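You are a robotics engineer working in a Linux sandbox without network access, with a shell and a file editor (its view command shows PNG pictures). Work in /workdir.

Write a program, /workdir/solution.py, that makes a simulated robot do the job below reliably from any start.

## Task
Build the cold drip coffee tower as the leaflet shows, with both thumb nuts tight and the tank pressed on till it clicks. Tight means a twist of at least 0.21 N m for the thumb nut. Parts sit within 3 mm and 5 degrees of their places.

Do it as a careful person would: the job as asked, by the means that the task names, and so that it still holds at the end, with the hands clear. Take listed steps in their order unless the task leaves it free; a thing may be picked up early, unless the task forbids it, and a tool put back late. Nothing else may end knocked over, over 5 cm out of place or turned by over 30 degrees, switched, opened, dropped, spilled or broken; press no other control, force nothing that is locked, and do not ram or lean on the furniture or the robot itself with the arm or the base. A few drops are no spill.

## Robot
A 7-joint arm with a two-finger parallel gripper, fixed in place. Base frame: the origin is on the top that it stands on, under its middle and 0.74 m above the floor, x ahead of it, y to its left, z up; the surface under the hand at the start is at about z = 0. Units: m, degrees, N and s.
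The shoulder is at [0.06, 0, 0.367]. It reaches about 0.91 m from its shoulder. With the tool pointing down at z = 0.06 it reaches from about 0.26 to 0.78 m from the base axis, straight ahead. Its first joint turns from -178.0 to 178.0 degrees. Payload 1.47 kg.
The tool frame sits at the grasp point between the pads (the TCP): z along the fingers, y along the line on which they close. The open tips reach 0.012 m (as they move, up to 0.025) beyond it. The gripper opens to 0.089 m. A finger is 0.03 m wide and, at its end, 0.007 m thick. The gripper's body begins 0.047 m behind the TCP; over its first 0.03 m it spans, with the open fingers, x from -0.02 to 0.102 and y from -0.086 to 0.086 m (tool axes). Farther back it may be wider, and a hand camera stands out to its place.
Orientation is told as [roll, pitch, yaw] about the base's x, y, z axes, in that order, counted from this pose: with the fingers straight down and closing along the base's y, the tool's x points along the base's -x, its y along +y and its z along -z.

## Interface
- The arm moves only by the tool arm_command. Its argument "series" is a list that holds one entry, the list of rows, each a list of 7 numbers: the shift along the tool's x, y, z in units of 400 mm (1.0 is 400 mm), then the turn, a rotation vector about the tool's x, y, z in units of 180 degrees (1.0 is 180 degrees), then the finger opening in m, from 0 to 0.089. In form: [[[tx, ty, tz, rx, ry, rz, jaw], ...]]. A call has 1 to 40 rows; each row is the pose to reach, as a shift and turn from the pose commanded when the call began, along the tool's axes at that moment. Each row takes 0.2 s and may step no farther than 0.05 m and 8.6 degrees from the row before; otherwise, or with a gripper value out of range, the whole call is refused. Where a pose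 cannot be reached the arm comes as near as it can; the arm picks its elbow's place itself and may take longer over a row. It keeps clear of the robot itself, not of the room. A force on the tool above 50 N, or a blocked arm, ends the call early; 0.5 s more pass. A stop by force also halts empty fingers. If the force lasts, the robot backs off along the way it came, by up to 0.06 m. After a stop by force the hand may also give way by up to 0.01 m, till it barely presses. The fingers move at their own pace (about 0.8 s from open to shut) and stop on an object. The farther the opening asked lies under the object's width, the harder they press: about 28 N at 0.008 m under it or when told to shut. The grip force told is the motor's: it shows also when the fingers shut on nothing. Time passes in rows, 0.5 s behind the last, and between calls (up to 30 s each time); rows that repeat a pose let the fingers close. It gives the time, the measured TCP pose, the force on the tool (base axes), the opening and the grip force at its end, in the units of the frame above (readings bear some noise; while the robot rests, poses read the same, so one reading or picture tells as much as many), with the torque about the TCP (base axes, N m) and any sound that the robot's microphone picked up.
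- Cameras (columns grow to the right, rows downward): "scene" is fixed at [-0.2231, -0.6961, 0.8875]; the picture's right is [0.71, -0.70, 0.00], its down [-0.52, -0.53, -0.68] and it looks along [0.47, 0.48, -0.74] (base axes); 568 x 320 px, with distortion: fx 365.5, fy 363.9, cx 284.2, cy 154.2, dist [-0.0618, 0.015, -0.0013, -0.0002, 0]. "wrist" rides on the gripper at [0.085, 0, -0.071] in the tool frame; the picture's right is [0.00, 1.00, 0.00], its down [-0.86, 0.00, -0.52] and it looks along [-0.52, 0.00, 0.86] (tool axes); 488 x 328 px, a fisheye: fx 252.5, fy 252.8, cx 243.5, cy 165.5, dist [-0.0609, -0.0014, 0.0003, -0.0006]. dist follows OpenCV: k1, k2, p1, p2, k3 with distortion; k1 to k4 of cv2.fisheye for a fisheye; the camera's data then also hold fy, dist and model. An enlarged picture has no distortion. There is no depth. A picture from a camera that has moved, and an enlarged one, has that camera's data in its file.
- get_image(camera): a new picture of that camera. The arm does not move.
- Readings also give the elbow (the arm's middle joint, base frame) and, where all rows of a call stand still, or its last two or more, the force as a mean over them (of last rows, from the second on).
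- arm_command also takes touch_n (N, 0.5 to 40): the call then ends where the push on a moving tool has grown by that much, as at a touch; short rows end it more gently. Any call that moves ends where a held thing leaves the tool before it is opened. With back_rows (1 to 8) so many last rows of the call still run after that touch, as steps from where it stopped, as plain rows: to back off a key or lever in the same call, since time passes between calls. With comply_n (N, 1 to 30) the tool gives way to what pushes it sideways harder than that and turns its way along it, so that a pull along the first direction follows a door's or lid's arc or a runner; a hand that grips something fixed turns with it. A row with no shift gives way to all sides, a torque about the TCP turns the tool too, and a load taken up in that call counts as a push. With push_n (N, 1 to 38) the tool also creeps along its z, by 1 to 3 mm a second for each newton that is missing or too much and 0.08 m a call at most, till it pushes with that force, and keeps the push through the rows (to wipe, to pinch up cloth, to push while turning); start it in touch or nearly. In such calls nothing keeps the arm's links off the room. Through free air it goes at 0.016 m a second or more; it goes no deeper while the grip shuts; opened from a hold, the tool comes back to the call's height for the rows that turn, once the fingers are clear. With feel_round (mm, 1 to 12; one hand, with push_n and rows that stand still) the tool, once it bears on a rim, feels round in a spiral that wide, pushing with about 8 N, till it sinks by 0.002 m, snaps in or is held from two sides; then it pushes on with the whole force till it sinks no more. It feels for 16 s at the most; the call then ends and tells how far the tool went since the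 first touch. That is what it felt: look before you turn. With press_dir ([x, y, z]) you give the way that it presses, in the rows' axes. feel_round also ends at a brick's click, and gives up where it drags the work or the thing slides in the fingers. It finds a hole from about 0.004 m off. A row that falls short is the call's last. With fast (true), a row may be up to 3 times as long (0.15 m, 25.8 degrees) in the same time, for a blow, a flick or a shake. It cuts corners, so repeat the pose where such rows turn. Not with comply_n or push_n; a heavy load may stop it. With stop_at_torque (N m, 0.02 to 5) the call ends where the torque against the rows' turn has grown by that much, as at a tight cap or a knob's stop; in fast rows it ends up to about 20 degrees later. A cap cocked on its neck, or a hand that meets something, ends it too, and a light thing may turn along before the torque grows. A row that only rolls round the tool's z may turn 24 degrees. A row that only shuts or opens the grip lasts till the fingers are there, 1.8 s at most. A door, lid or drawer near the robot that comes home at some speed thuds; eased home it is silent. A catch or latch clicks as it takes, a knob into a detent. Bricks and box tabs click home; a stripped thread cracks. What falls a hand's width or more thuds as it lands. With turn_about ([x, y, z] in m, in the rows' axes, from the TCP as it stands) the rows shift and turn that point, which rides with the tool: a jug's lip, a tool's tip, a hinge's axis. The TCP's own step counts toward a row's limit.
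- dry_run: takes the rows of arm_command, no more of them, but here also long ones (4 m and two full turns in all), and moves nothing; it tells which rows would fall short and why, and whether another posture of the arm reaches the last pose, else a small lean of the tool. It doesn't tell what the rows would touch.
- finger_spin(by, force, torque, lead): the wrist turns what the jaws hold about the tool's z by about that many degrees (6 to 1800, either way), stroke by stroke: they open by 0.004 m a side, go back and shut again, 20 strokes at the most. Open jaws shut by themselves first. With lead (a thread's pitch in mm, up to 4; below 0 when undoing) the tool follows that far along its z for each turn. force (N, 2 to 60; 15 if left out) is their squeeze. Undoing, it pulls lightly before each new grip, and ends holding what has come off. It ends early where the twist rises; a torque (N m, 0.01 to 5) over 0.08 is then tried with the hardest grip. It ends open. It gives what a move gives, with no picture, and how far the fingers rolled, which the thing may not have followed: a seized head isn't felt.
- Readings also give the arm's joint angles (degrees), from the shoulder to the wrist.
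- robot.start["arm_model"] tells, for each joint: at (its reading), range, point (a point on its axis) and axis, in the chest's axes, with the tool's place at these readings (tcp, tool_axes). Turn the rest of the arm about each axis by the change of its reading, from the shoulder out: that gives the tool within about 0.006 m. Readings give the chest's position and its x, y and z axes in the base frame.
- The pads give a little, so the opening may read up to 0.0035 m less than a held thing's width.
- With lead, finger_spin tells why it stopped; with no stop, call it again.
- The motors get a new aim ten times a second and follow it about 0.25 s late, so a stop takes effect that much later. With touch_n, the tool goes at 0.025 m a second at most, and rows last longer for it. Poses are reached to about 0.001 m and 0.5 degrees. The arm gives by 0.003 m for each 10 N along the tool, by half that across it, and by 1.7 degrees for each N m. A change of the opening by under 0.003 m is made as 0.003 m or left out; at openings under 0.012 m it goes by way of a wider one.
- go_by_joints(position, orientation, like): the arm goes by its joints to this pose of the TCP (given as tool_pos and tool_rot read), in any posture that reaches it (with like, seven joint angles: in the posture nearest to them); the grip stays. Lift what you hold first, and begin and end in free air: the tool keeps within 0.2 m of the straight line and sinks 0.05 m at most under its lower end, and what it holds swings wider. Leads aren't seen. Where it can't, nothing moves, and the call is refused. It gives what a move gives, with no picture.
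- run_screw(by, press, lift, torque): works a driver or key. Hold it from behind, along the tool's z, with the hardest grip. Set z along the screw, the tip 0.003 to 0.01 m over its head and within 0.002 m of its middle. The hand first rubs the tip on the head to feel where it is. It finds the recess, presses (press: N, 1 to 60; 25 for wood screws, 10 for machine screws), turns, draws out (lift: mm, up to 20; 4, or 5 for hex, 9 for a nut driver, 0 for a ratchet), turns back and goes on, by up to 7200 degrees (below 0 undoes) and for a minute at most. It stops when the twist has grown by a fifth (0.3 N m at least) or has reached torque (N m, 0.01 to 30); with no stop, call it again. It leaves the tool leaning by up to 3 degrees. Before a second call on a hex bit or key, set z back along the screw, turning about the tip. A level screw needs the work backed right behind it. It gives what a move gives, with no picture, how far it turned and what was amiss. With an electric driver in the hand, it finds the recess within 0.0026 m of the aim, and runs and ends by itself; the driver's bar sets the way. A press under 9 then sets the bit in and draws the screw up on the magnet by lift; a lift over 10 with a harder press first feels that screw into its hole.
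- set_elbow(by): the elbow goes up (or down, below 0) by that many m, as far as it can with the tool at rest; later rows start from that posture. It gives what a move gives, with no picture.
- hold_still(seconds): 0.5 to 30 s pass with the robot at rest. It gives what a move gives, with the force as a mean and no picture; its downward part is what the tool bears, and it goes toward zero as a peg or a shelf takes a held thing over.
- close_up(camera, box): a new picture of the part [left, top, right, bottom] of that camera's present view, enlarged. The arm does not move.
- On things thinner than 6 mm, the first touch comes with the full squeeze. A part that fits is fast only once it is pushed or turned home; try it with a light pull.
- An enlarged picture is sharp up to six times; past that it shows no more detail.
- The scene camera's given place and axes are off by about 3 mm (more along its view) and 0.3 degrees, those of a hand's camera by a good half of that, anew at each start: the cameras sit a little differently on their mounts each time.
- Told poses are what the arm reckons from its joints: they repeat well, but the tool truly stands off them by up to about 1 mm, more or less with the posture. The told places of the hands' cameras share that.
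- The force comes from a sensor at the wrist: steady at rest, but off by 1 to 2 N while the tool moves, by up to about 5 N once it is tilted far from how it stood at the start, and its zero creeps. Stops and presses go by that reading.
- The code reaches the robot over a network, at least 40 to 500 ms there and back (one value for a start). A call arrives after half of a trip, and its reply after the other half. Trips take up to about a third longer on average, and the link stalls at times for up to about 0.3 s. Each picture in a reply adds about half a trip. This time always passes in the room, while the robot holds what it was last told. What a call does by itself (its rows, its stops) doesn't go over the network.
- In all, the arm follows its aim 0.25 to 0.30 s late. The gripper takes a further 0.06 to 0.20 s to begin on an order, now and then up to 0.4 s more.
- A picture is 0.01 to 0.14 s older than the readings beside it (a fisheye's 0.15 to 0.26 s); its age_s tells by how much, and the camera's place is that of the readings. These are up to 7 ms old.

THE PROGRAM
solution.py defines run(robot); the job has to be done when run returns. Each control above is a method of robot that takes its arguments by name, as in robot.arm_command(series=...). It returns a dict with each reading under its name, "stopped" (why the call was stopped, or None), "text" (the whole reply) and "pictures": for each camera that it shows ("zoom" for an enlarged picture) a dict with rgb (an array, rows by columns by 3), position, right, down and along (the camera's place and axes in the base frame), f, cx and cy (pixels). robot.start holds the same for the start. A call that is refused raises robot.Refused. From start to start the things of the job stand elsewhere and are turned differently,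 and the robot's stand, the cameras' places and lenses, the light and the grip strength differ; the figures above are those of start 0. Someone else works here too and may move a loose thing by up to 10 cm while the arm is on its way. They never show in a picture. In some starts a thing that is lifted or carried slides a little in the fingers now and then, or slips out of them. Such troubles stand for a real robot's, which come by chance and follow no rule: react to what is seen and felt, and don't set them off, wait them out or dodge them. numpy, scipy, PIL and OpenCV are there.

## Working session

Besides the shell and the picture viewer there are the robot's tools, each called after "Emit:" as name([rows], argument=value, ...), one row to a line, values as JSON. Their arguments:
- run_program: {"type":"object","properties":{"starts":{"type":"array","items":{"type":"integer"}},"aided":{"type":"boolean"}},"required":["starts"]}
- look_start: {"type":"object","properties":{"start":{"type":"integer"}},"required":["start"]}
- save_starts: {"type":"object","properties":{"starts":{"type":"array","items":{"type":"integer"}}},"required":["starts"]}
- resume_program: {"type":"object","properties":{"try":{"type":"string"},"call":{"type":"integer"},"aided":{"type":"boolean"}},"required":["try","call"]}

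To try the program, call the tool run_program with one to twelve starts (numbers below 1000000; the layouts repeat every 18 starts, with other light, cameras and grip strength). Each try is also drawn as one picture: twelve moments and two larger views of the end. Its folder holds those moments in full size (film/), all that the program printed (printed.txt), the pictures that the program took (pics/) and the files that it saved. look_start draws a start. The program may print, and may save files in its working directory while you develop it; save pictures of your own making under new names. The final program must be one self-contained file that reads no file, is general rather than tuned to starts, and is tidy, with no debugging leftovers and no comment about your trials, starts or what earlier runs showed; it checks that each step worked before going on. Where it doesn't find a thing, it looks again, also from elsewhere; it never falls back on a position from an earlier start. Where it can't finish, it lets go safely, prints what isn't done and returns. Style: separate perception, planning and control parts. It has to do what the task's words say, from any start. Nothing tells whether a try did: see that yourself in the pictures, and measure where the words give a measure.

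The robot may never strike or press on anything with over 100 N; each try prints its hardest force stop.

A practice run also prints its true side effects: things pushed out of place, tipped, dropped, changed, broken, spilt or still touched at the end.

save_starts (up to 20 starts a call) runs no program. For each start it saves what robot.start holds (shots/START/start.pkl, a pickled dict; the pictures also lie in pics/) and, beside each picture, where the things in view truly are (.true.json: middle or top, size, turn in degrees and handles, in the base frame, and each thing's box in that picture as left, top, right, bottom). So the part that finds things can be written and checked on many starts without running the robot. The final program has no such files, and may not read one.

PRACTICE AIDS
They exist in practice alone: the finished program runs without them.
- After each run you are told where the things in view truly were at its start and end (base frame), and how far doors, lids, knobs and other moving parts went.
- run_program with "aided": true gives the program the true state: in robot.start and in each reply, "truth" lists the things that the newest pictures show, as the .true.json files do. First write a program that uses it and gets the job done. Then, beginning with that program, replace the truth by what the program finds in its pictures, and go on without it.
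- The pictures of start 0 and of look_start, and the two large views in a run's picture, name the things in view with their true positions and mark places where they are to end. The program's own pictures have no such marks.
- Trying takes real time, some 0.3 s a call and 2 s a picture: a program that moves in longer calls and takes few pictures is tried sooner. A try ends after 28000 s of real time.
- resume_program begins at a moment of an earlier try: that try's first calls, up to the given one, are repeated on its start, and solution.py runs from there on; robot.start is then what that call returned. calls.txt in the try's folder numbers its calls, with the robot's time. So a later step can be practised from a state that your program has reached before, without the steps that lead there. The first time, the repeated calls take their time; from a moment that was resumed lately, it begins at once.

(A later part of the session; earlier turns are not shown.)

View /workdir/runs/003_start0/film.png

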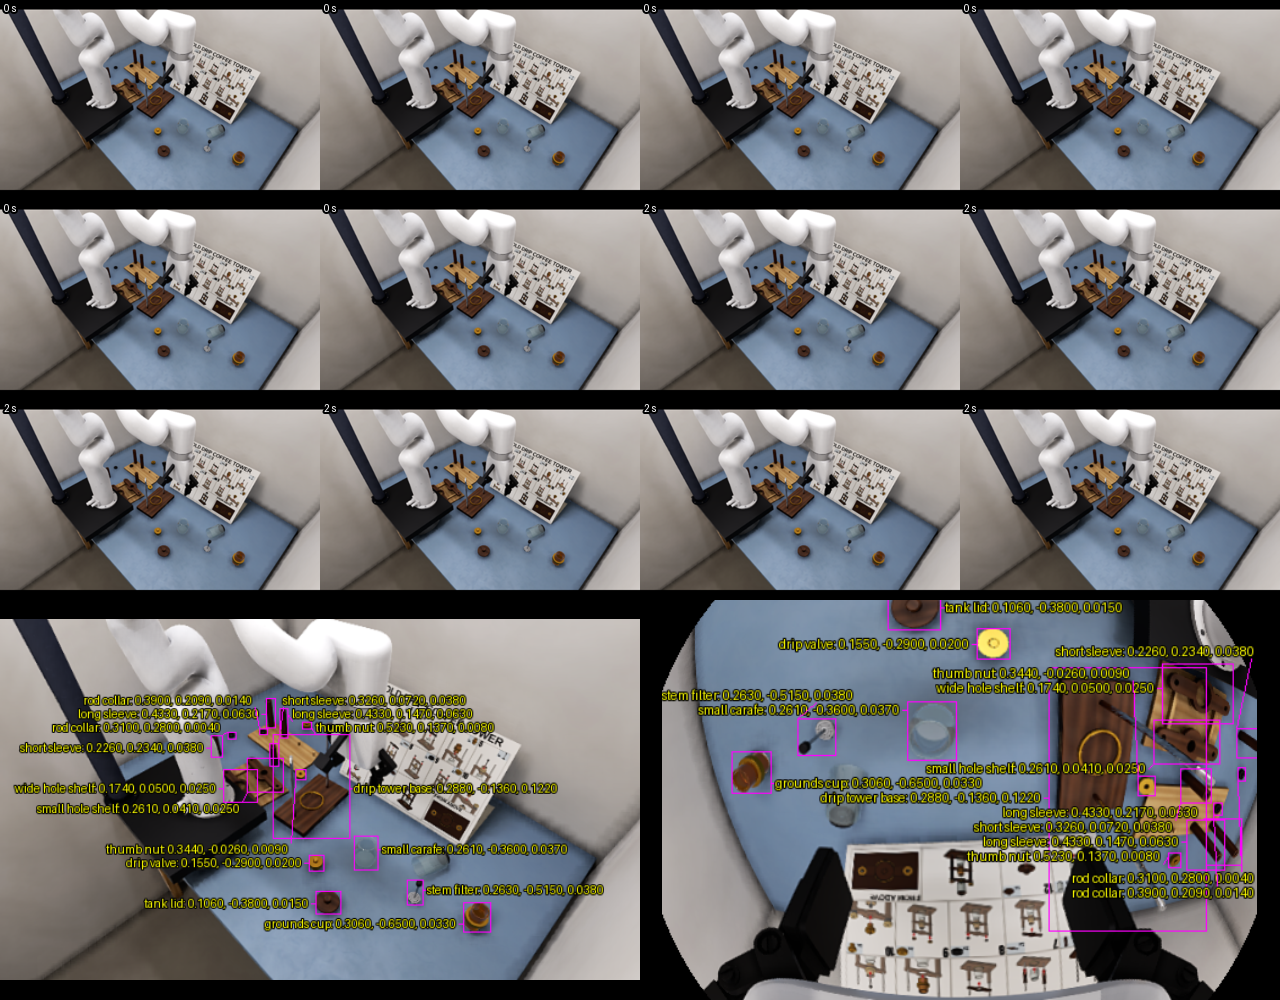

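View /workdir/dev/sheet_scene0.png

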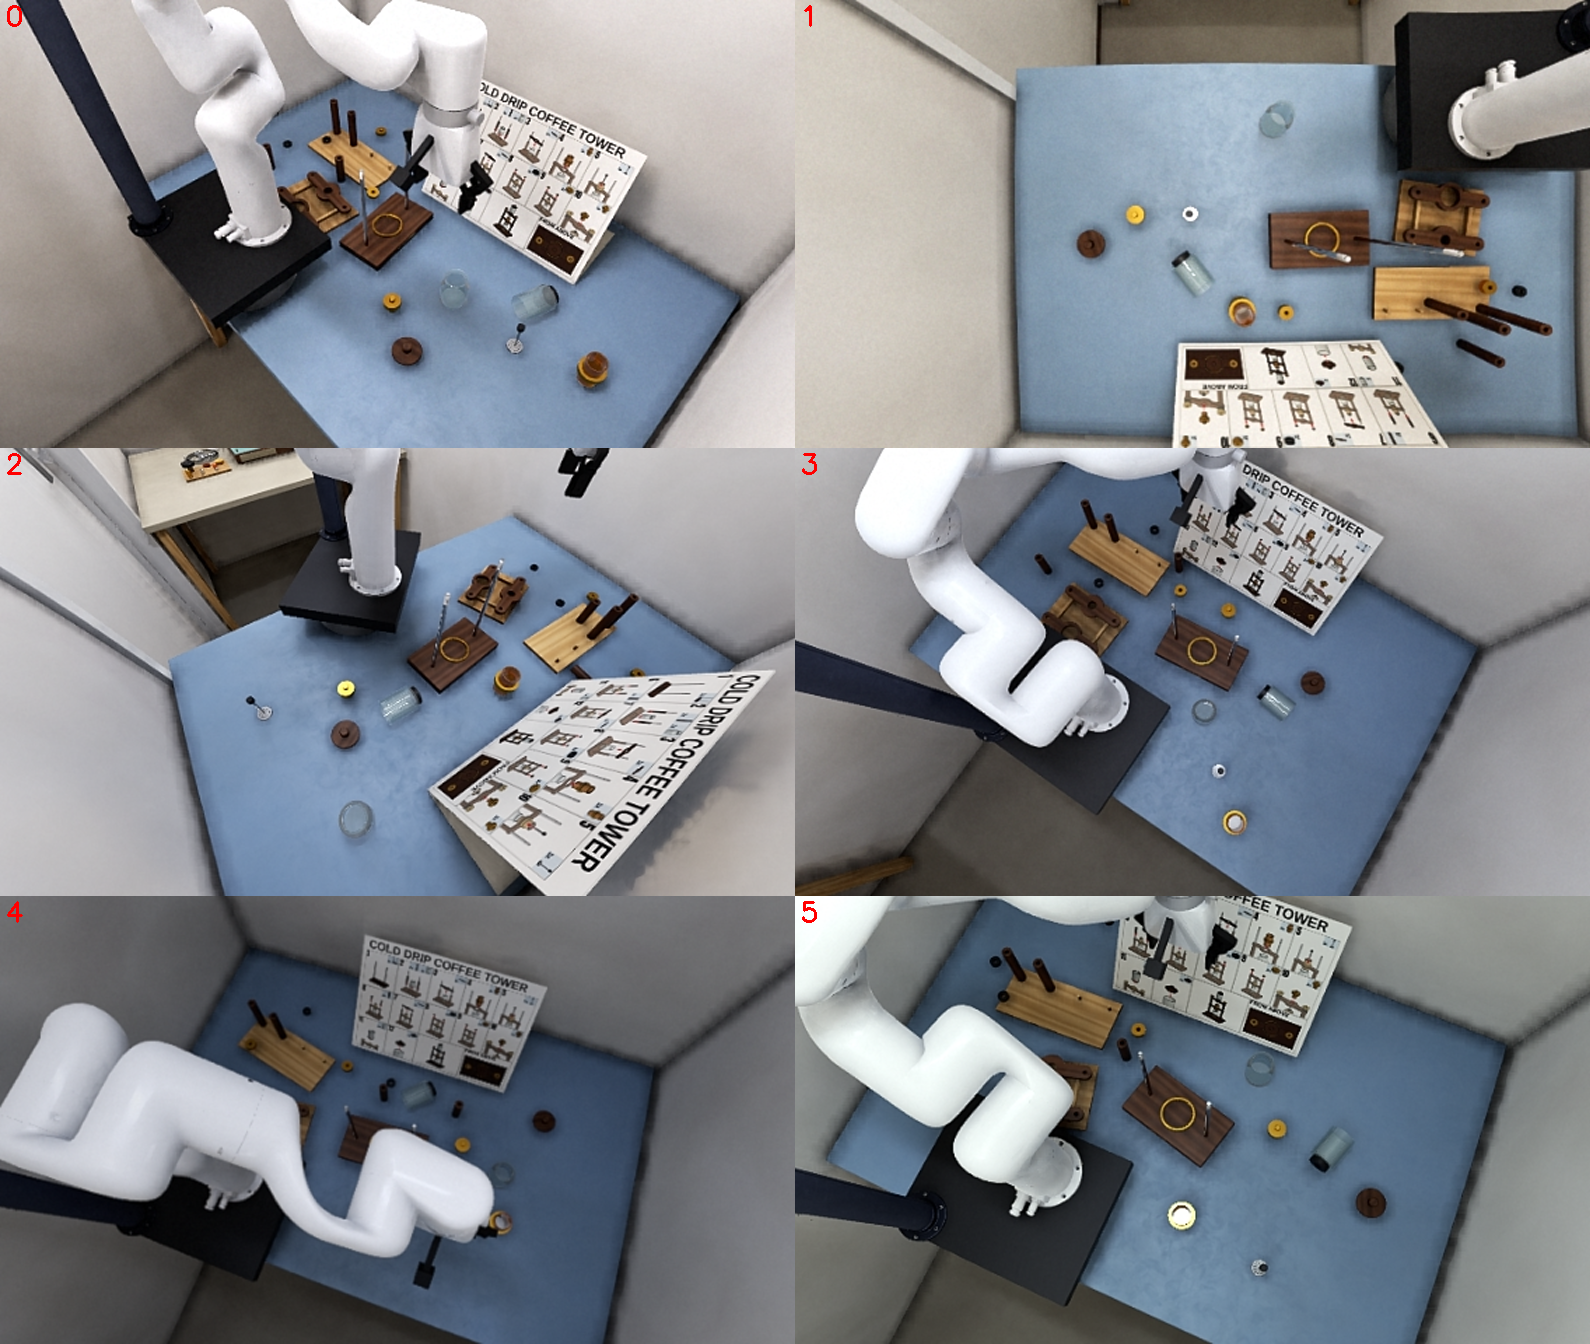

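View /workdir/dev/sheet_scene1.png

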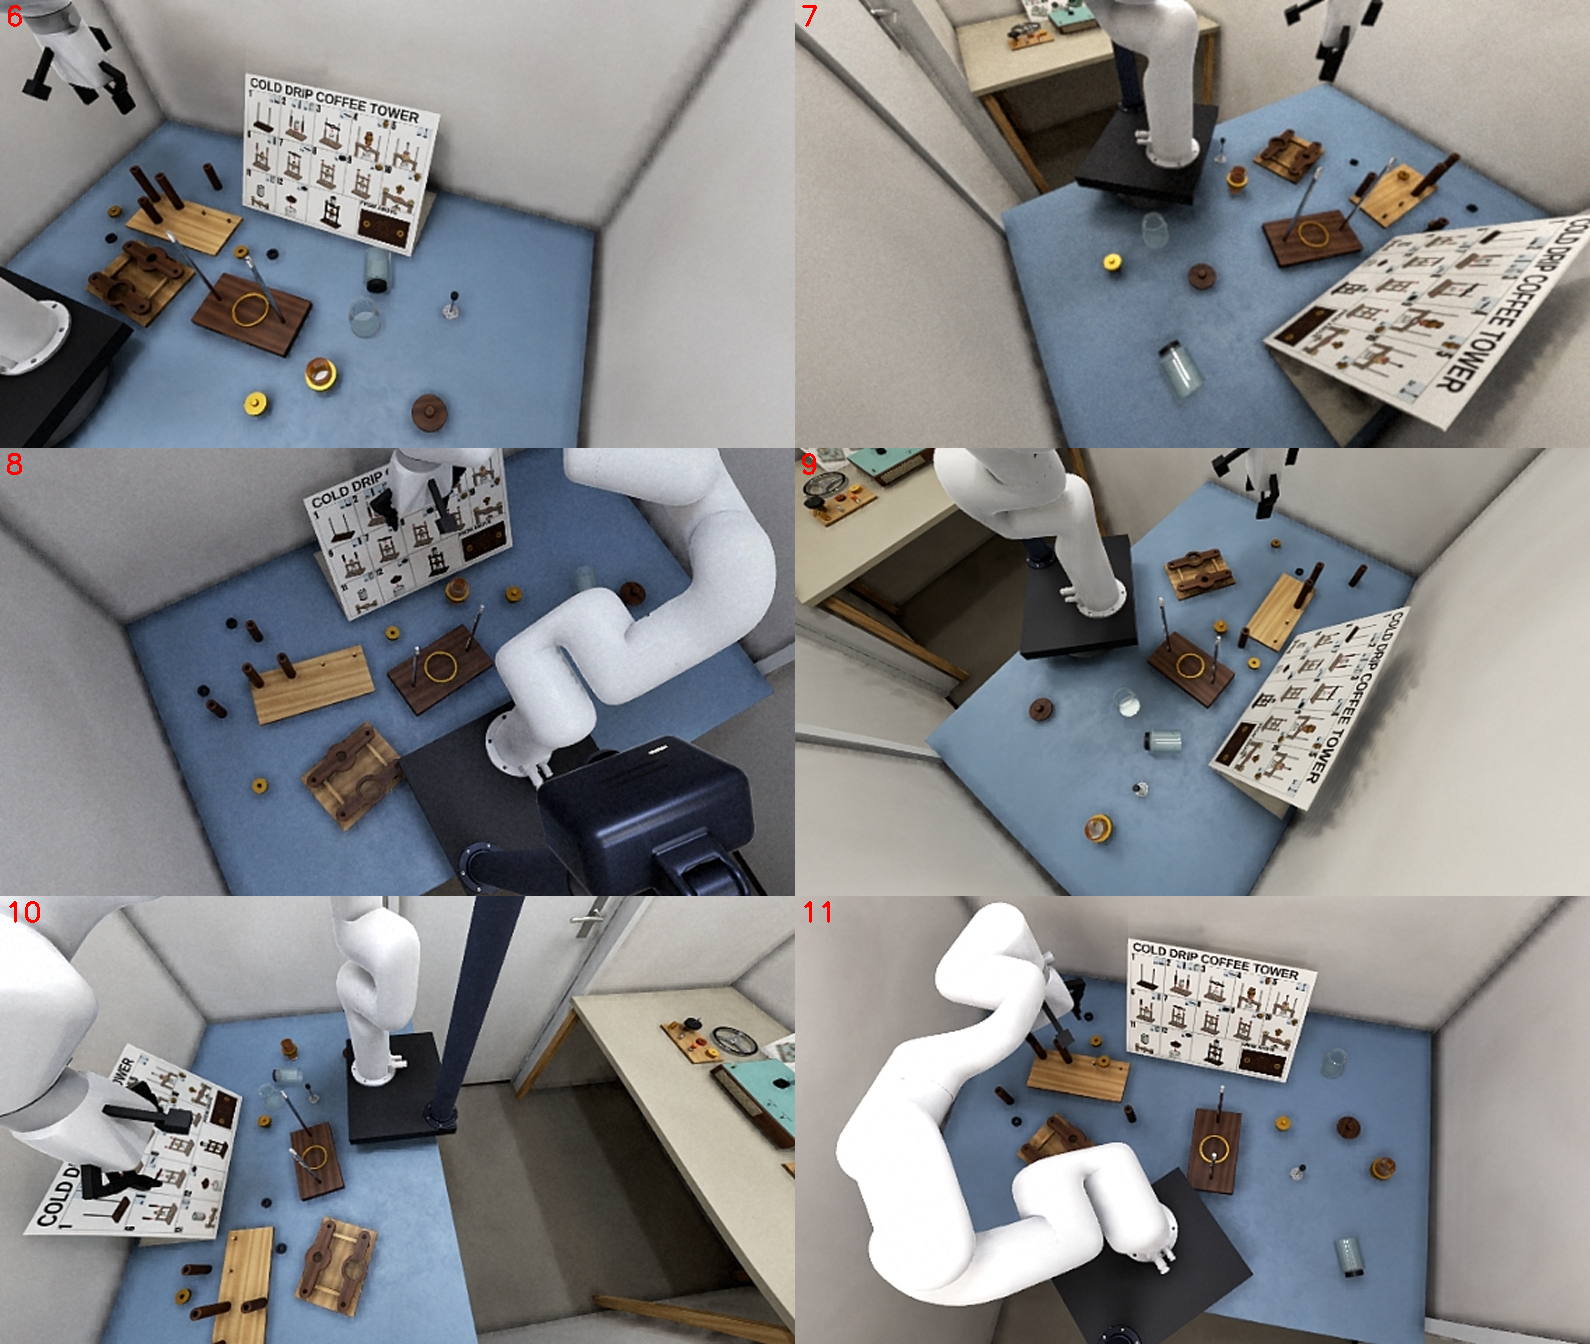

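View /workdir/dev/sheet_scene2.png

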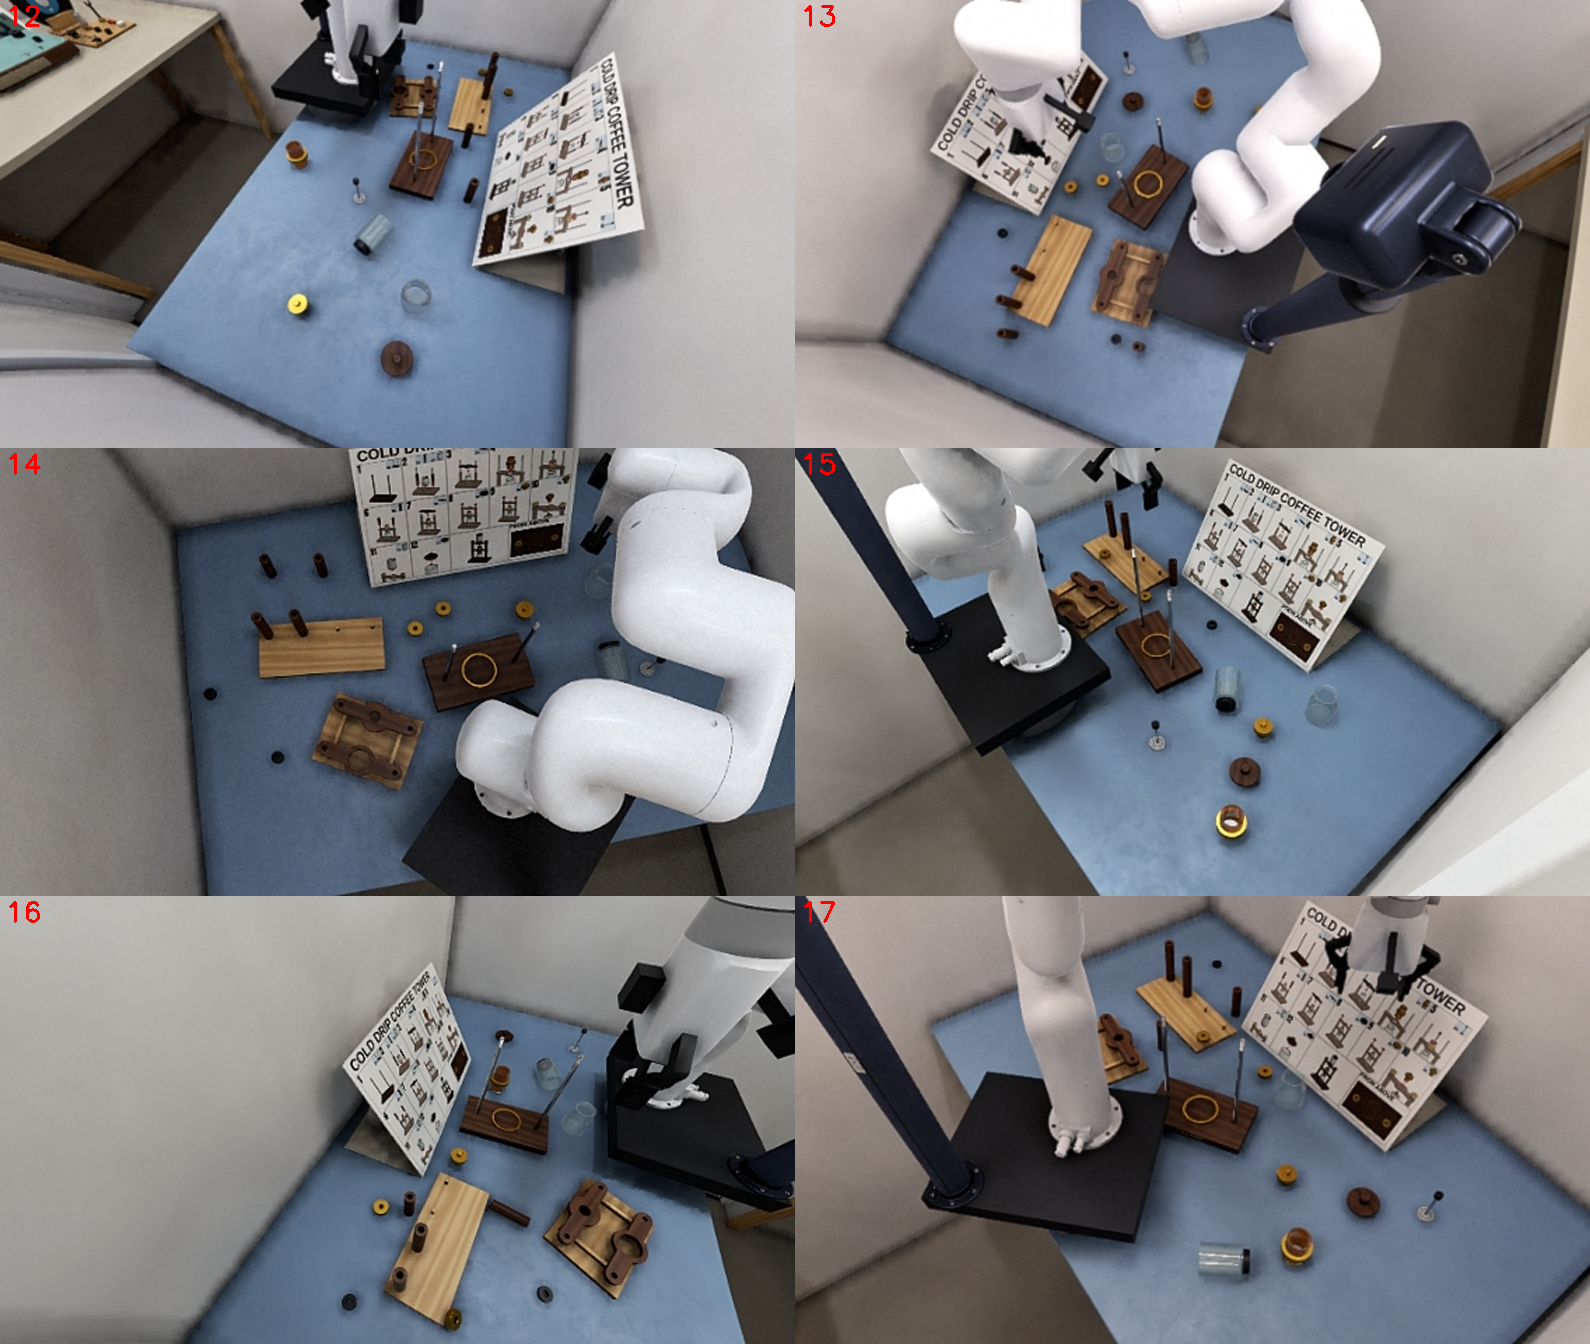

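View /workdir/runs/003_start0/pics/001_zoom.png

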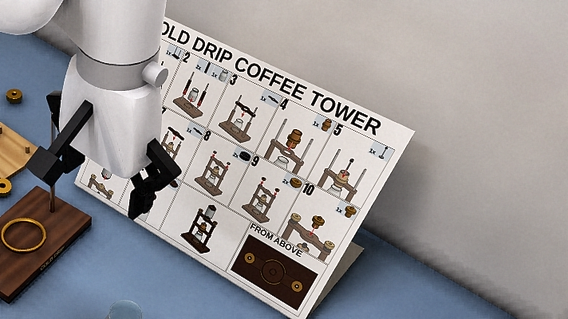

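```bash
cd /workdir; cat > dev/truth.py <<'E'
import json,sys
for i in range(18):
    seen={}
    for cam in ['scene','wrist']:
        t=json.load(open(f'shots/{i}/pics/000_{cam}.true.json'))
        for th in t['things']:
            seen[(th['name'],tuple(th['centre']))]=th
    print('---',i)
    print('; '.join(f"{th['name']} {th['centre']} y{th['yaw']:.0f}"+(f" T{th['tilt']}" if th['tilt'] else '') for k,th in sorted(seen.items())))
E
python3 dev/truth.py
cat > solution.py <<'E'
import numpy as np
def run(robot):
    for y in (48,90,125):
        for x in (170,215,255):
            r=robot.close_up(camera='scene', box=[x,y,x+70,y+55])
    print(r['text'])
    print(r.get('truth'))
E
```

```text
--- 0
drip tower base [0.288, -0.136, 0.122] y6; drip valve [0.155, -0.29, 0.02] y-180; grounds cup [0.306, -0.65, 0.033] y-175; long sleeve [0.433, 0.147, 0.063] y-90; long sleeve [0.433, 0.217, 0.063] y-90; rod collar [0.31, 0.28, 0.004] y12; rod collar [0.39, 0.209, 0.014] y26; short sleeve [0.226, 0.234, 0.038] y131; short sleeve [0.326, 0.072, 0.038] y-84; small carafe [0.261, -0.36, 0.037] y158; small hole shelf [0.261, 0.041, 0.025] y-96; stem filter [0.263, -0.515, 0.038] y104; tank lid [0.106, -0.38, 0.015] y102; thumb nut [0.344, -0.026, 0.009] y-122 T14; thumb nut [0.523, 0.137, 0.008] y-123; wide hole shelf [0.174, 0.05, 0.025] y-96
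--- 1
drip tower base [0.268, -0.253, 0.122] y-88; drip valve [0.217, -0.619, 0.02] y151; grounds cup [0.405, -0.412, 0.033] y94; long sleeve [0.417, 0.028, 0.063] y-90; long sleeve [0.418, 0.098, 0.063] y-90; rod collar [0.384, 0.19, 0.004] y113; rod collar [0.546, -0.075, 0.004] y-88; short sleeve [0.403, -0.016, 0.048] y-65; short sleeve [0.497, 0.067, 0.038] y-150; small carafe [0.033, -0.344, 0.037] y152; small hole shelf [0.27, 0.0, 0.025] y-97; stem filter [0.216, -0.513, 0.038] y172; tank lid [0.278, -0.716, 0.015] y-158; thumb nut [0.37, 0.102, 0.018] y132; thumb nut [0.418, -0.319, 0.008] y-134; wide hole shelf [0.183, 0.011, 0.025] y-97
--- 2
drip tower base [0.276, -0.115, 0.122] y-128; drip valve [0.059, -0.269, 0.02] y91; grounds cup [0.395, -0.182, 0.033] y84; long sleeve [0.622, 0.01, 0.063] y-135; long sleeve [0.672, 0.059, 0.063] y-135; rod collar [0.496, 0.268, 0.004] y-65; rod collar [0.559, 0.126, 0.004] y-97; short sleeve [0.589, -0.123, 0.01] y-136 T90; short sleeve [0.601, 0.059, 0.048] y78; small carafe [0.151, -0.502, 0.037] y49; small hole shelf [0.412, 0.102, 0.025] y-115; stem filter [-0.104, -0.351, 0.038] y149; tank lid [0.083, -0.359, 0.015] y75; thumb nut [0.654, 0.167, 0.008] y171; thumb nut [0.718, -0.085, 0.008] y-27; wide hole shelf [0.332, 0.139, 0.025] y-115
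--- 3
drip tower base [0.298, -0.111, 0.122] y-84; drip valve [0.42, -0.108, 0.02] y-25; grounds cup [0.007, -0.384, 0.033] y-12; long sleeve [0.433, 0.247, 0.063] y-90; long sleeve [0.433, 0.317, 0.063] y-90; rod collar [0.31, 0.211, 0.004] y65; rod collar [0.514, 0.179, 0.004] y65; short sleeve [0.266, 0.344, 0.038] y34; short sleeve [0.455, 0.062, 0.038] y-85; small carafe [0.176, -0.195, 0.037] y19; small hole shelf [0.246, 0.178, 0.025] y-92; stem filter [0.082, -0.297, 0.038] y-139; tank lid [0.381, -0.375, 0.015] y138; thumb nut [0.131, 0.309, 0.008] y-8; thumb nut [0.404, 0.023, 0.008] y-85; wide hole shelf [0.158, 0.182, 0.025] y-92
--- 4
drip tower base [0.249, -0.276, 0.122] y-87; drip valve [0.312, -0.457, 0.02] y-114; grounds cup [0.162, -0.592, 0.033] y-115; long sleeve [0.448, 0.086, 0.063] y-104; long sleeve [0.465, 0.154, 0.063] y-104; rod collar [0.418, -0.235, 0.004] y171; rod collar [0.544, 0.059, 0.004] y-161; short sleeve [0.373, -0.232, 0.038] y152; short sleeve [0.392, -0.418, 0.038] y-67; small carafe [0.271, -0.565, 0.037] y87; small hole shelf [0.257, 0.012, 0.025] y-83; stem filter [0.148, -0.299, 0.038] y-28; tank lid [0.445, -0.635, 0.015] y117; thumb nut [0.393, 0.153, 0.018] y93; thumb nut [0.422, -0.111, 0.008] y89; wide hole shelf [0.17, 0.002, 0.025] y-83
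--- 5
drip tower base [0.27, -0.159, 0.122] y-104; drip valve [0.319, -0.35, 0.02] y-82; grounds cup [0.09, -0.247, 0.033] y4; long sleeve [0.419, 0.279, 0.063] y-88; long sleeve [0.422, 0.209, 0.063] y-88; rod collar [0.363, 0.292, 0.014] y-48; rod collar [0.433, 0.355, 0.004] y-101; short sleeve [0.347, -0.007, 0.038] y-119; short sleeve [0.626, 0.169, 0.038] y79; small carafe [0.42, -0.273, 0.037] y-174; small hole shelf [0.255, 0.115, 0.025] y-75; stem filter [0.061, -0.419, 0.038] y-17; tank lid [0.259, -0.572, 0.015] y-156; thumb nut [0.203, 0.279, 0.008] y-171; thumb nut [0.407, -0.007, 0.008] y-65; wide hole shelf [0.17, 0.092, 0.025] y-75
--- 6
drip tower base [0.258, -0.278, 0.122] y-89; drip valve [0.116, -0.379, 0.02] y-175; grounds cup [0.194, -0.46, 0.033] y148; long sleeve [0.426, 0.107, 0.063] y-89; long sleeve [0.428, 0.037, 0.063] y-89; rod collar [0.3, 0.132, 0.004] y32; rod collar [0.392, -0.239, 0.004] y71; short sleeve [0.375, 0.057, 0.048] y-152; short sleeve [0.518, -0.004, 0.038] y14; small carafe [0.316, -0.488, 0.037] y-36; small hole shelf [0.282, -0.019, 0.025] y-96; stem filter [0.396, -0.632, 0.038] y37; tank lid [0.206, -0.648, 0.015] y119; thumb nut [0.361, 0.177, 0.008] y112; thumb nut [0.37, -0.176, 0.008] y-169; wide hole shelf [0.194, -0.009, 0.025] y-96
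--- 7
drip tower base [0.413, -0.117, 0.122] y24; drip valve [0.001, -0.281, 0.02] y-179; grounds cup [0.224, 0.004, 0.033] y143; long sleeve [0.693, 0.081, 0.063] y-135; long sleeve [0.742, 0.13, 0.063] y-135; rod collar [0.55, 0.181, 0.004] y-121; rod collar [0.844, 0.072, 0.004] y172; short sleeve [0.542, 0.045, 0.048] y65; short sleeve [0.684, -0.056, 0.038] y151; small carafe [0.067, -0.192, 0.037] y155; small hole shelf [0.402, 0.142, 0.025] y-119; stem filter [0.169, 0.107, 0.038] y-57; tank lid [0.187, -0.263, 0.015] y-165; thumb nut [0.672, 0.139, 0.018] y-14; thumb nut [0.721, -0.016, 0.008] y154; wide hole shelf [0.325, 0.185, 0.025] y-119
--- 8
drip tower base [0.28, 0.039, 0.122] y-83; drip valve [0.355, -0.186, 0.02] y93; grounds cup [0.416, -0.076, 0.033] y107; long sleeve [0.416, 0.325, 0.063] y-100; long sleeve [0.428, 0.394, 0.063] y-100; rod collar [0.47, 0.507, 0.004] y-4; rod collar [0.588, 0.395, 0.004] y-136; short sleeve [0.407, 0.491, 0.038] y-123; short sleeve [0.53, 0.356, 0.038] y-161; small hole shelf [0.205, 0.307, 0.025] y-75; stem filter [0.219, -0.138, 0.038] y71; tank lid [0.239, -0.436, 0.015] y5; thumb nut [0.23, 0.477, 0.008] y165; thumb nut [0.401, 0.091, 0.008] y-132; water tank [0.294, -0.34, 0.028] y158 T90; wide hole shelf [0.12, 0.285, 0.025] y-75
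--- 9
drip tower base [0.257, -0.187, 0.122] y132; drip valve [0.354, -0.086, 0.02] y-175; grounds cup [0.021, -0.521, 0.033] y-77; long sleeve [0.586, -0.042, 0.063] y-132; long sleeve [0.633, 0.01, 0.063] y-132; rod collar [0.628, -0.143, 0.004] y-96; rod collar [0.634, 0.086, 0.004] y118; short sleeve [0.403, -0.136, 0.038] y-8; short sleeve [0.782, 0.019, 0.038] y171; small carafe [0.095, -0.262, 0.037] y-79; small hole shelf [0.338, 0.078, 0.025] y-168; stem filter [0.108, -0.458, 0.038] y67; tank lid [-0.121, -0.24, 0.015] y55; thumb nut [0.42, -0.198, 0.008] y-167; thumb nut [0.592, 0.206, 0.008] y163; wide hole shelf [0.32, 0.164, 0.025] y-168
--- 10
drip tower base [0.242, 0.223, 0.122] y-78; drip valve [0.394, 0.093, 0.02] y113; grounds cup [0.34, -0.176, 0.033] y-131; long sleeve [0.433, 0.547, 0.063] y-90; long sleeve [0.433, 0.617, 0.063] y-90; rod collar [0.323, 0.439, 0.004] y-25; rod collar [0.37, 0.326, 0.004] y79; short sleeve [0.354, 0.547, 0.048] y-139; short sleeve [0.496, 0.469, 0.038] y-57; small carafe [0.379, 0.017, 0.037] y-156; small hole shelf [0.229, 0.468, 0.025] y-112; stem filter [0.258, 0.016, 0.038] y-82; tank lid [0.135, -0.158, 0.015] y-42; thumb nut [0.486, 0.694, 0.008] y-85; thumb nut [0.535, 0.519, 0.008] y-90; wide hole shelf [0.147, 0.501, 0.025] y-112
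--- 11
drip tower base [0.14, -0.231, 0.122] y138; drip valve [0.098, -0.405, 0.02] y138; grounds cup [-0.124, -0.525, 0.033] y38; long sleeve [0.552, -0.061, 0.063] y-135; long sleeve [0.601, -0.011, 0.063] y-135; rod collar [0.483, 0.131, 0.004] y48; rod collar [0.64, -0.17, 0.004] y-167; short sleeve [0.324, -0.112, 0.038] y-26; short sleeve [0.542, 0.12, 0.038] y90; small carafe [0.15, -0.607, 0.037] y70; small hole shelf [0.352, 0.034, 0.025] y-163; stem filter [-0.017, -0.361, 0.038] y-56; tank lid [0.0, -0.537, 0.015] y121; thumb nut [0.491, -0.134, 0.018] y87; thumb nut [0.559, -0.149, 0.008] y-73; wide hole shelf [0.327, 0.118, 0.025] y-163
--- 12
drip tower base [0.315, -0.185, 0.122] y-92; drip valve [0.19, -0.605, 0.02] y-171; grounds cup [0.009, -0.279, 0.033] y122; long sleeve [0.42, 0.205, 0.063] y-87; long sleeve [0.424, 0.135, 0.063] y-87; rod collar [0.218, 0.258, 0.004] y24; short sleeve [0.405, -0.08, 0.038] y-121; short sleeve [0.446, -0.254, 0.038] y-28; small carafe [0.395, -0.522, 0.037] y-83; small hole shelf [0.256, 0.083, 0.025] y-75; stem filter [0.199, -0.333, 0.038] y-171; tank lid [0.394, -0.632, 0.015] y108; thumb nut [0.396, 0.274, 0.008] y-160; thumb nut [0.493, 0.194, 0.008] y-127; water tank [0.271, -0.427, 0.028] y-108 T90; wide hole shelf [0.171, 0.061, 0.025] y-75
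--- 13
drip tower base [0.26, -0.065, 0.122] y-101; drip valve [0.062, -0.357, 0.02] y34; grounds cup [0.216, -0.331, 0.033] y170; long sleeve [0.433, 0.247, 0.063] y-90; long sleeve [0.433, 0.317, 0.063] y-90; rod collar [0.189, 0.304, 0.004] y-157; rod collar [0.551, 0.175, 0.004] y65; short sleeve [0.129, 0.3, 0.038] y-69; short sleeve [0.414, 0.382, 0.038] y12; small carafe [0.381, -0.12, 0.037] y85; small hole shelf [0.252, 0.175, 0.025] y-86; stem filter [0.447, -0.367, 0.038] y-66; tank lid [0.394, -0.275, 0.015] y-46; thumb nut [0.375, -0.038, 0.008] y148; thumb nut [0.442, 0.007, 0.008] y-119; wide hole shelf [0.164, 0.168, 0.025] y-86
--- 14
drip tower base [0.215, -0.161, 0.122] y-130; drip valve [0.207, -0.318, 0.02] y-100; grounds cup [-0.151, -0.27, 0.033] y120; long sleeve [0.549, -0.03, 0.063] y-141; long sleeve [0.604, 0.014, 0.063] y-141; rod collar [0.438, 0.199, 0.004] y-110; rod collar [0.626, 0.177, 0.004] y111; short sleeve [0.598, -0.16, 0.038] y-47; short sleeve [0.686, -0.098, 0.038] y-159; small carafe [0.111, -0.457, 0.037] y-139; small hole shelf [0.327, 0.03, 0.025] y-164; stem filter [-0.061, -0.362, 0.038] y-34; tank lid [-0.07, -0.551, 0.015] y50; thumb nut [0.346, -0.232, 0.008] y-140; thumb nut [0.368, -0.165, 0.008] y-144; wide hole shelf [0.304, 0.115, 0.025] y-164
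--- 15
drip tower base [0.278, -0.089, 0.122] y-99; drip valve [0.309, -0.384, 0.02] y-104; grounds cup [0.133, -0.486, 0.033] y-93; long sleeve [0.433, 0.247, 0.063] y-90; long sleeve [0.433, 0.317, 0.063] y-90; rod collar [0.233, 0.377, 0.004] y-32; rod collar [0.424, -0.104, 0.004] y-129; short sleeve [0.214, 0.328, 0.038] y-22; short sleeve [0.444, 0.066, 0.038] y96; small carafe [0.428, -0.426, 0.037] y-74; small hole shelf [0.268, 0.151, 0.025] y-84; stem filter [0.139, -0.271, 0.038] y56; tank lid [0.224, -0.425, 0.015] y-140; thumb nut [0.356, 0.064, 0.008] y-165; thumb nut [0.365, 0.253, 0.018] y170; wide hole shelf [0.18, 0.141, 0.025] y-84
--- 16
drip tower base [0.343, 0.17, 0.122] y5; drip valve [0.416, 0.315, 0.02] y102; grounds cup [0.389, 0.046, 0.033] y-160; long sleeve [0.425, 0.519, 0.063] y-92; long sleeve [0.427, 0.589, 0.063] y-92; rod collar [0.199, 0.498, 0.004] y155; rod collar [0.492, 0.647, 0.004] y143; short sleeve [0.286, 0.386, 0.01] y84 T90; short sleeve [0.467, 0.463, 0.038] y-120; small carafe [0.187, 0.103, 0.037] y22; small hole shelf [0.158, 0.33, 0.025] y-113; stem filter [0.2, -0.237, 0.038] y-117; tank lid [0.419, -0.195, 0.015] y61; thumb nut [0.332, 0.596, 0.013] y-71 T47; thumb nut [0.518, 0.482, 0.008] y96; wide hole shelf [0.077, 0.364, 0.025] y-113
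--- 17
drip tower base [0.175, -0.183, 0.122] y-104; drip valve [0.057, -0.357, 0.02] y-157; grounds cup [-0.083, -0.382, 0.033] y-170; long sleeve [0.516, -0.096, 0.063] y-135; long sleeve [0.566, -0.047, 0.063] y-135; rod collar [0.425, 0.157, 0.004] y-32; rod collar [0.65, -0.147, 0.004] y-156; short sleeve [0.347, -0.072, 0.038] y-161; short sleeve [0.481, -0.214, 0.038] y-12; small carafe [0.246, -0.351, 0.037] y-57; small hole shelf [0.334, 0.02, 0.025] y-142; stem filter [0.03, -0.605, 0.038] y-123; tank lid [0.033, -0.496, 0.015] y39; thumb nut [0.306, -0.297, 0.008] y177; thumb nut [0.377, -0.156, 0.018] y117; wide hole shelf [0.28, 0.089, 0.025] y-142
```

Emit:
run_program(starts=[6], aided=true)

```text
start 6: the program ran to its end; ended at 2 s after 9 calls; force stops 0; side effects: none; picture: runs/004_start6/film.png
truly, at the start (base frame, m): drip tower base middle [0.258, -0.278, 0.122], turned -89.0 degrees; long sleeve middle [0.426, 0.107, 0.063], turned -89.0 degrees; short sleeve middle [0.375, 0.057, 0.048], turned -152.0 degrees; rod collar middle [0.3, 0.132, 0.004], turned 32.0 degrees; long sleeve middle [0.428, 0.037, 0.063], turned -89.0 degrees; short sleeve middle [0.518, -0.004, 0.038], turned 14.0 degrees; rod collar middle [0.392, -0.239, 0.004], turned 71.0 degrees; wide hole shelf middle [0.194, -0.009, 0.025], turned -96.0 degrees; small hole shelf middle [0.282, -0.019, 0.025], turned -96.0 degrees; small carafe middle [0.316, -0.488, 0.037], turned -36.0 degrees; grounds cup middle [0.194, -0.46, 0.033], turned 148.0 degrees; stem filter middle [0.396, -0.632, 0.038], turned 37.0 degrees; drip valve middle [0.116, -0.379, 0.02], turned -175.0 degrees; tank lid middle [0.206, -0.648, 0.015], turned 119.0 degrees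; thumb nut middle [0.37, -0.176, 0.008], turned -169.0 degrees; thumb nut middle [0.361, 0.177, 0.008], turned 112.0 degrees
truly, at the end (base frame, m): drip tower base middle [0.258, -0.278, 0.122], turned -89.0 degrees; long sleeve middle [0.426, 0.107, 0.063], turned -89.0 degrees; short sleeve middle [0.375, 0.057, 0.048], turned -152.0 degrees; rod collar middle [0.3, 0.132, 0.004], turned 32.0 degrees; long sleeve middle [0.428, 0.037, 0.063], turned -89.0 degrees; short sleeve middle [0.518, -0.004, 0.038], turned 14.0 degrees; rod collar middle [0.392, -0.239, 0.004], turned 71.0 degrees; wide hole shelf middle [0.194, -0.009, 0.025], turned -96.0 degrees; small hole shelf middle [0.282, -0.019, 0.025], turned -96.0 degrees; small carafe middle [0.316, -0.488, 0.037], turned -36.0 degrees; grounds cup middle [0.194, -0.46, 0.033], turned 148.0 degrees; stem filter middle [0.396, -0.632, 0.038], turned 37.0 degrees; drip valve middle [0.116, -0.379, 0.02], turned -175.0 degrees; tank lid middle [0.206, -0.648, 0.015], turned 119.0 degrees; thumb nut middle [0.37, -0.176, 0.008], turned -169.0 degrees; thumb nut middle [0.361, 0.177, 0.008], turned 112.0 degrees
5.76 times; it has an f, cx and cy of its own
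[{'name': 'drip tower base', 'centre': [0.258, -0.278, 0.122], 'size': [0.2, 0.112, 0.243], 'yaw': -89.0, 'tilt': 0, 'foot_top_z': [0.0, 0.243]}, {'name': 'long sleeve', 'centre': [0.426, 0.107, 0.063], 'size': [0.021, 0.021, 0.105], 'yaw': -89.0, 'tilt': 0, 'foot_top_z': [0.01, 0.115]}, {'name': 'short sleeve', 'centre': [0.375, 0.057, 0.048], 'size': [0.021, 0.021, 0.075], 'yaw': -152.0, 'tilt': 0, 'foot_top_z': [0.01, 0.085]}, {'name': 'rod collar', 'centre': [0.3, 0.132, 0.004], 'size': [0.024, 0.024, 0.008], 'yaw': 32.0, 'tilt': 0, 'foot_top_z': [0.0, 0.008]}, {'name': 'long sleeve', 'centre': [0.428, 0.037, 0.063], 'size': [0.021, 0.021, 0.105], 'yaw': -89.0, 'tilt': 0, 'foot_top_z': [0.01, 0.115]}, {'name': 'short sleeve', 'centre': [0.518, -0.004, 0.038], 'size': [0.021, 0.021, 0.075], 'yaw': 14.0, 'tilt': 0, 'foot_top_z': [0.0, 0.075]}, {'name': 'rod collar', 'centre': [0.392, -0.239, 0.004], 'size': [0.024, 0.024, 0.008], 'yaw': 71.0, 'tilt': 0, 'foot_top_z': [0.0, 0.008]}, {'name': 'wide hole shelf', 'centre': [0.194, -0.009, 0.025], 'size': [0.168, 0.058, 0.01], 'yaw': -96.0, 'tilt': 0, 'foot_top_z': [0.02, 0.03]}, {'name': 'small hole shelf', 'centre': [0.282, -0.019, 0.025], 'size': [0.168, 0.058, 0.01], 'yaw': -96.0, 'tilt': 0, 'foot_top_z': [0.02, 0.03]}, {'name': 'small carafe', 'centre': [0.316, -0.488, 0.037], 'size': [0.056, 0.056, 0.075], 'yaw': -36.0, 'tilt': 0, 'foot_top_z': [0.0, 0.075]}, {'name': 'grounds cup', 'centre': [0.194, -0.46, 0.033], 'size': [0.051, 0.051, 0.066], 'yaw': 148.0, 'tilt': 0, 'foot_top_z': [0.0, 0.066]}, {'name': 'stem filter', 'centre': [0.396, -0.632, 0.038], 'size': [0.031, 0.031, 0.076], 'yaw': 37.0, 'tilt': 0, 'foot_top_z': [0.0, 0.076]}, {'name': 'drip valve', 'centre': [0.116, -0.379, 0.02], 'size': [0.036, 0.036, 0.04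], 'yaw': -175.0, 'tilt': 0, 'foot_top_z': [0.0, 0.04]}, {'name': 'tank lid', 'centre': [0.206, -0.648, 0.015], 'size': [0.058, 0.058, 0.029], 'yaw': 119.0, 'tilt': 0, 'foot_top_z': [0.0, 0.029]}, {'name': 'thumb nut', 'centre': [0.37, -0.176, 0.008], 'size': [0.03, 0.03, 0.015], 'yaw': -169.0, 'tilt': 0, 'foot_top_z': [0.0, 0.015]}, {'name': 'thumb nut', 'centre': [0.361, 0.177, 0.008], 'size': [0.03, 0.03, 0.015], 'yaw': 112.0, 'tilt': 0, 'foot_top_z': [0.0, 0.015]}]
```

```bash
cd /workdir; python3 -c "
import cv2,numpy as np
ims=[cv2.imread(f'runs/004_start6/pics/{i:03d}_zoom.png') for i in range(1,10)]
print([i.shape for i in ims])
cv2.imwrite('dev/v.png',np.vstack([np.hstack(ims[k*3:k*3+3]) for k in range(3)]))
"
```

```text
[(319, 568, 3), (319, 568, 3), (319, 568, 3), (319, 568, 3), (319, 568, 3), (319, 568, 3), (319, 568, 3), (319, 568, 3), (319, 568, 3)]
```

View /workdir/dev/v.png

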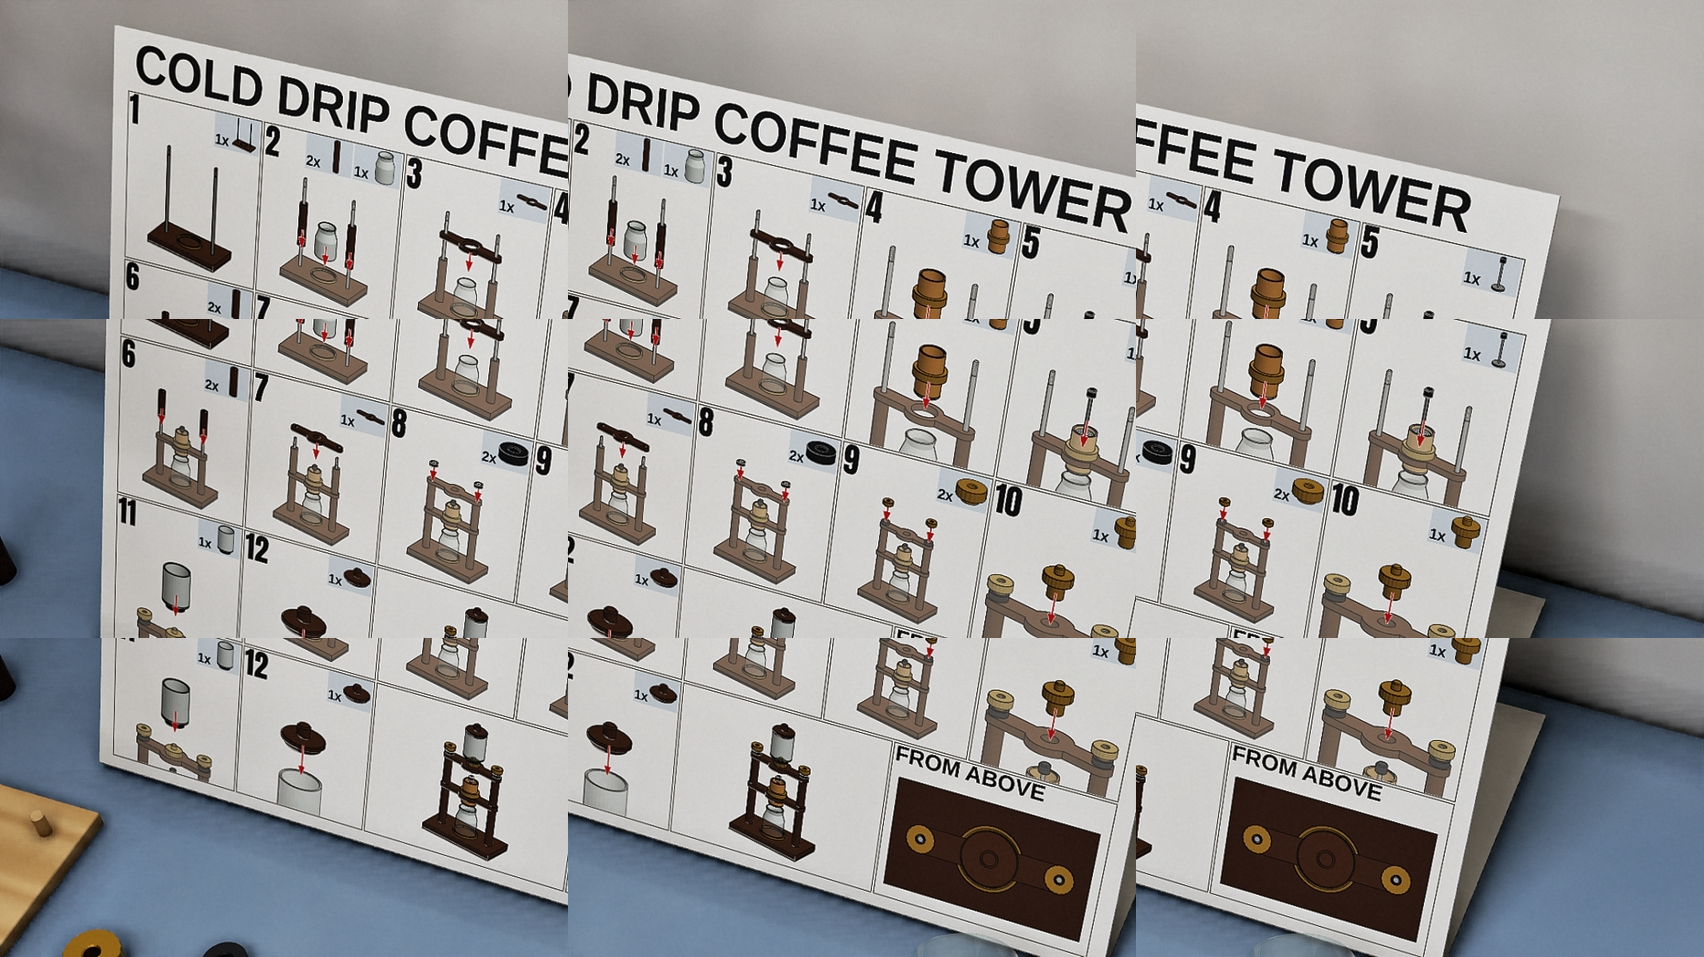

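```bash
cd /workdir; cat > dev/base0.py <<'E'
import numpy as np, pickle, time
from scipy.spatial.transform import Rotation as Rot
R0=np.diag([-1.,1,-1])
def rpy2R(r): return Rot.from_euler('xyz',r,degrees=True).as_matrix()@R0
def R2rpy(R): return Rot.from_matrix(R@R0).as_euler('xyz',degrees=True)
class Arm:
    def __init__(s,robot):
        s.r=robot; s.last=robot.start; s.jaw=0.089; s.log=[]
    def take(s,rep):
        if 'tool_pos' in rep: s.last=rep
        return rep
    @property
    def p(s): return np.array(s.last['tool_pos'])
    @property
    def R(s): return rpy2R(s.last['tool_rot'])
    def move(s,p,R=None,jaw=None,step=0.045,**kw):
        R=s.R if R is None else R
        if jaw is not None: s.jaw=jaw
        d=s.R.T@(np.array(p)-s.p); w=Rot.from_matrix(s.R.T@R).as_rotvec(degrees=True)
        n=int(max(1,np.ceil(np.linalg.norm(d)/step),np.ceil(np.linalg.norm(w)/8)))
        n=min(n,40)
        rows=[[*(d*k/n/0.4),*(w*k/n/180),s.jaw] for k in range(1,n+1)]
        return s.take(s.r.arm_command(series=[[list(map(float,r)) for r in rows]],**kw))
    def zoom_at(s,P,half):
        C=s.p+s.R@np.array([0.085,0,-0.071])
        Rc=np.array([[0,1,0],[-0.8566,0,-0.5159],[-0.5159,0,0.8566]])@s.R.T
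        v=Rc@(np.array(P)-C); th=np.arctan2(np.hypot(v[0],v[1]),v[2]); r=252.5*th*(1-0.0609*th*th)
        u=np.array([243.5,165.5])+r*v[:2]/max(1e-9,np.hypot(v[0],v[1]))
        h=252.5*half/np.linalg.norm(v)
        return s.r.close_up(camera='wrist',box=[float(x) for x in (u[0]-h,u[1]-h,u[0]+h,u[1]+h)])
    def aim(s,P,dist,yaw,pitch=0):
        R=rpy2R([0,pitch,yaw]); al=R@np.array([-0.5159,0,0.8566])
        C=np.array(P)-al*dist
        return C-R@np.array([0.085,0,-0.071]),R
E
cat dev/base0.py > solution.py; cat >> solution.py <<'E'
def run(robot):
    a=Arm(robot)
    T={}
    for t in robot.start['truth']: T.setdefault(t['name'],[]).append(t)
    t0=time.time()
    r=a.move([a.p[0],a.p[1],0.36]); print(r['text'], r['pictures'].keys(), r.keys(), time.time()-t0)
    def look(P,dist,half,yaw=0,pitch=0):
        p,R=a.aim(P,dist,yaw,pitch)
        a.move([a.p[0],a.p[1],0.36]); a.move([p[0],p[1],0.36],R); r=a.move(p,R)
        print(P,np.round(p,4),r['tool_pos'],r['tool_rot'],r['joint angles'],r['stopped'])
        t0=time.time()
        z=a.zoom_at(P,half); print(z['text'], time.time()-t0)
    look(np.array(T['small hole shelf'][0]['centre']),0.3,0.09,0,15)
    look(np.array(T['wide hole shelf'][0]['centre']),0.3,0.09,0,30)
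    for n,h in [('thumb nut',.025),('small carafe',0.055),('grounds cup',0.05),('stem filter',0.05),('drip valve',0.035),('tank lid',0.045)]:
        c=np.array(T[n][0]['centre']); look(c,0.22,h,-90 if c[1]<-0.3 else 0)
    look(np.array([0.258,-0.348,0.23]),0.22,0.03,0)
    look(np.array([0.258,-0.278,0.02]),0.45,0.11,0,20)
E
```

```text
(no output)
```

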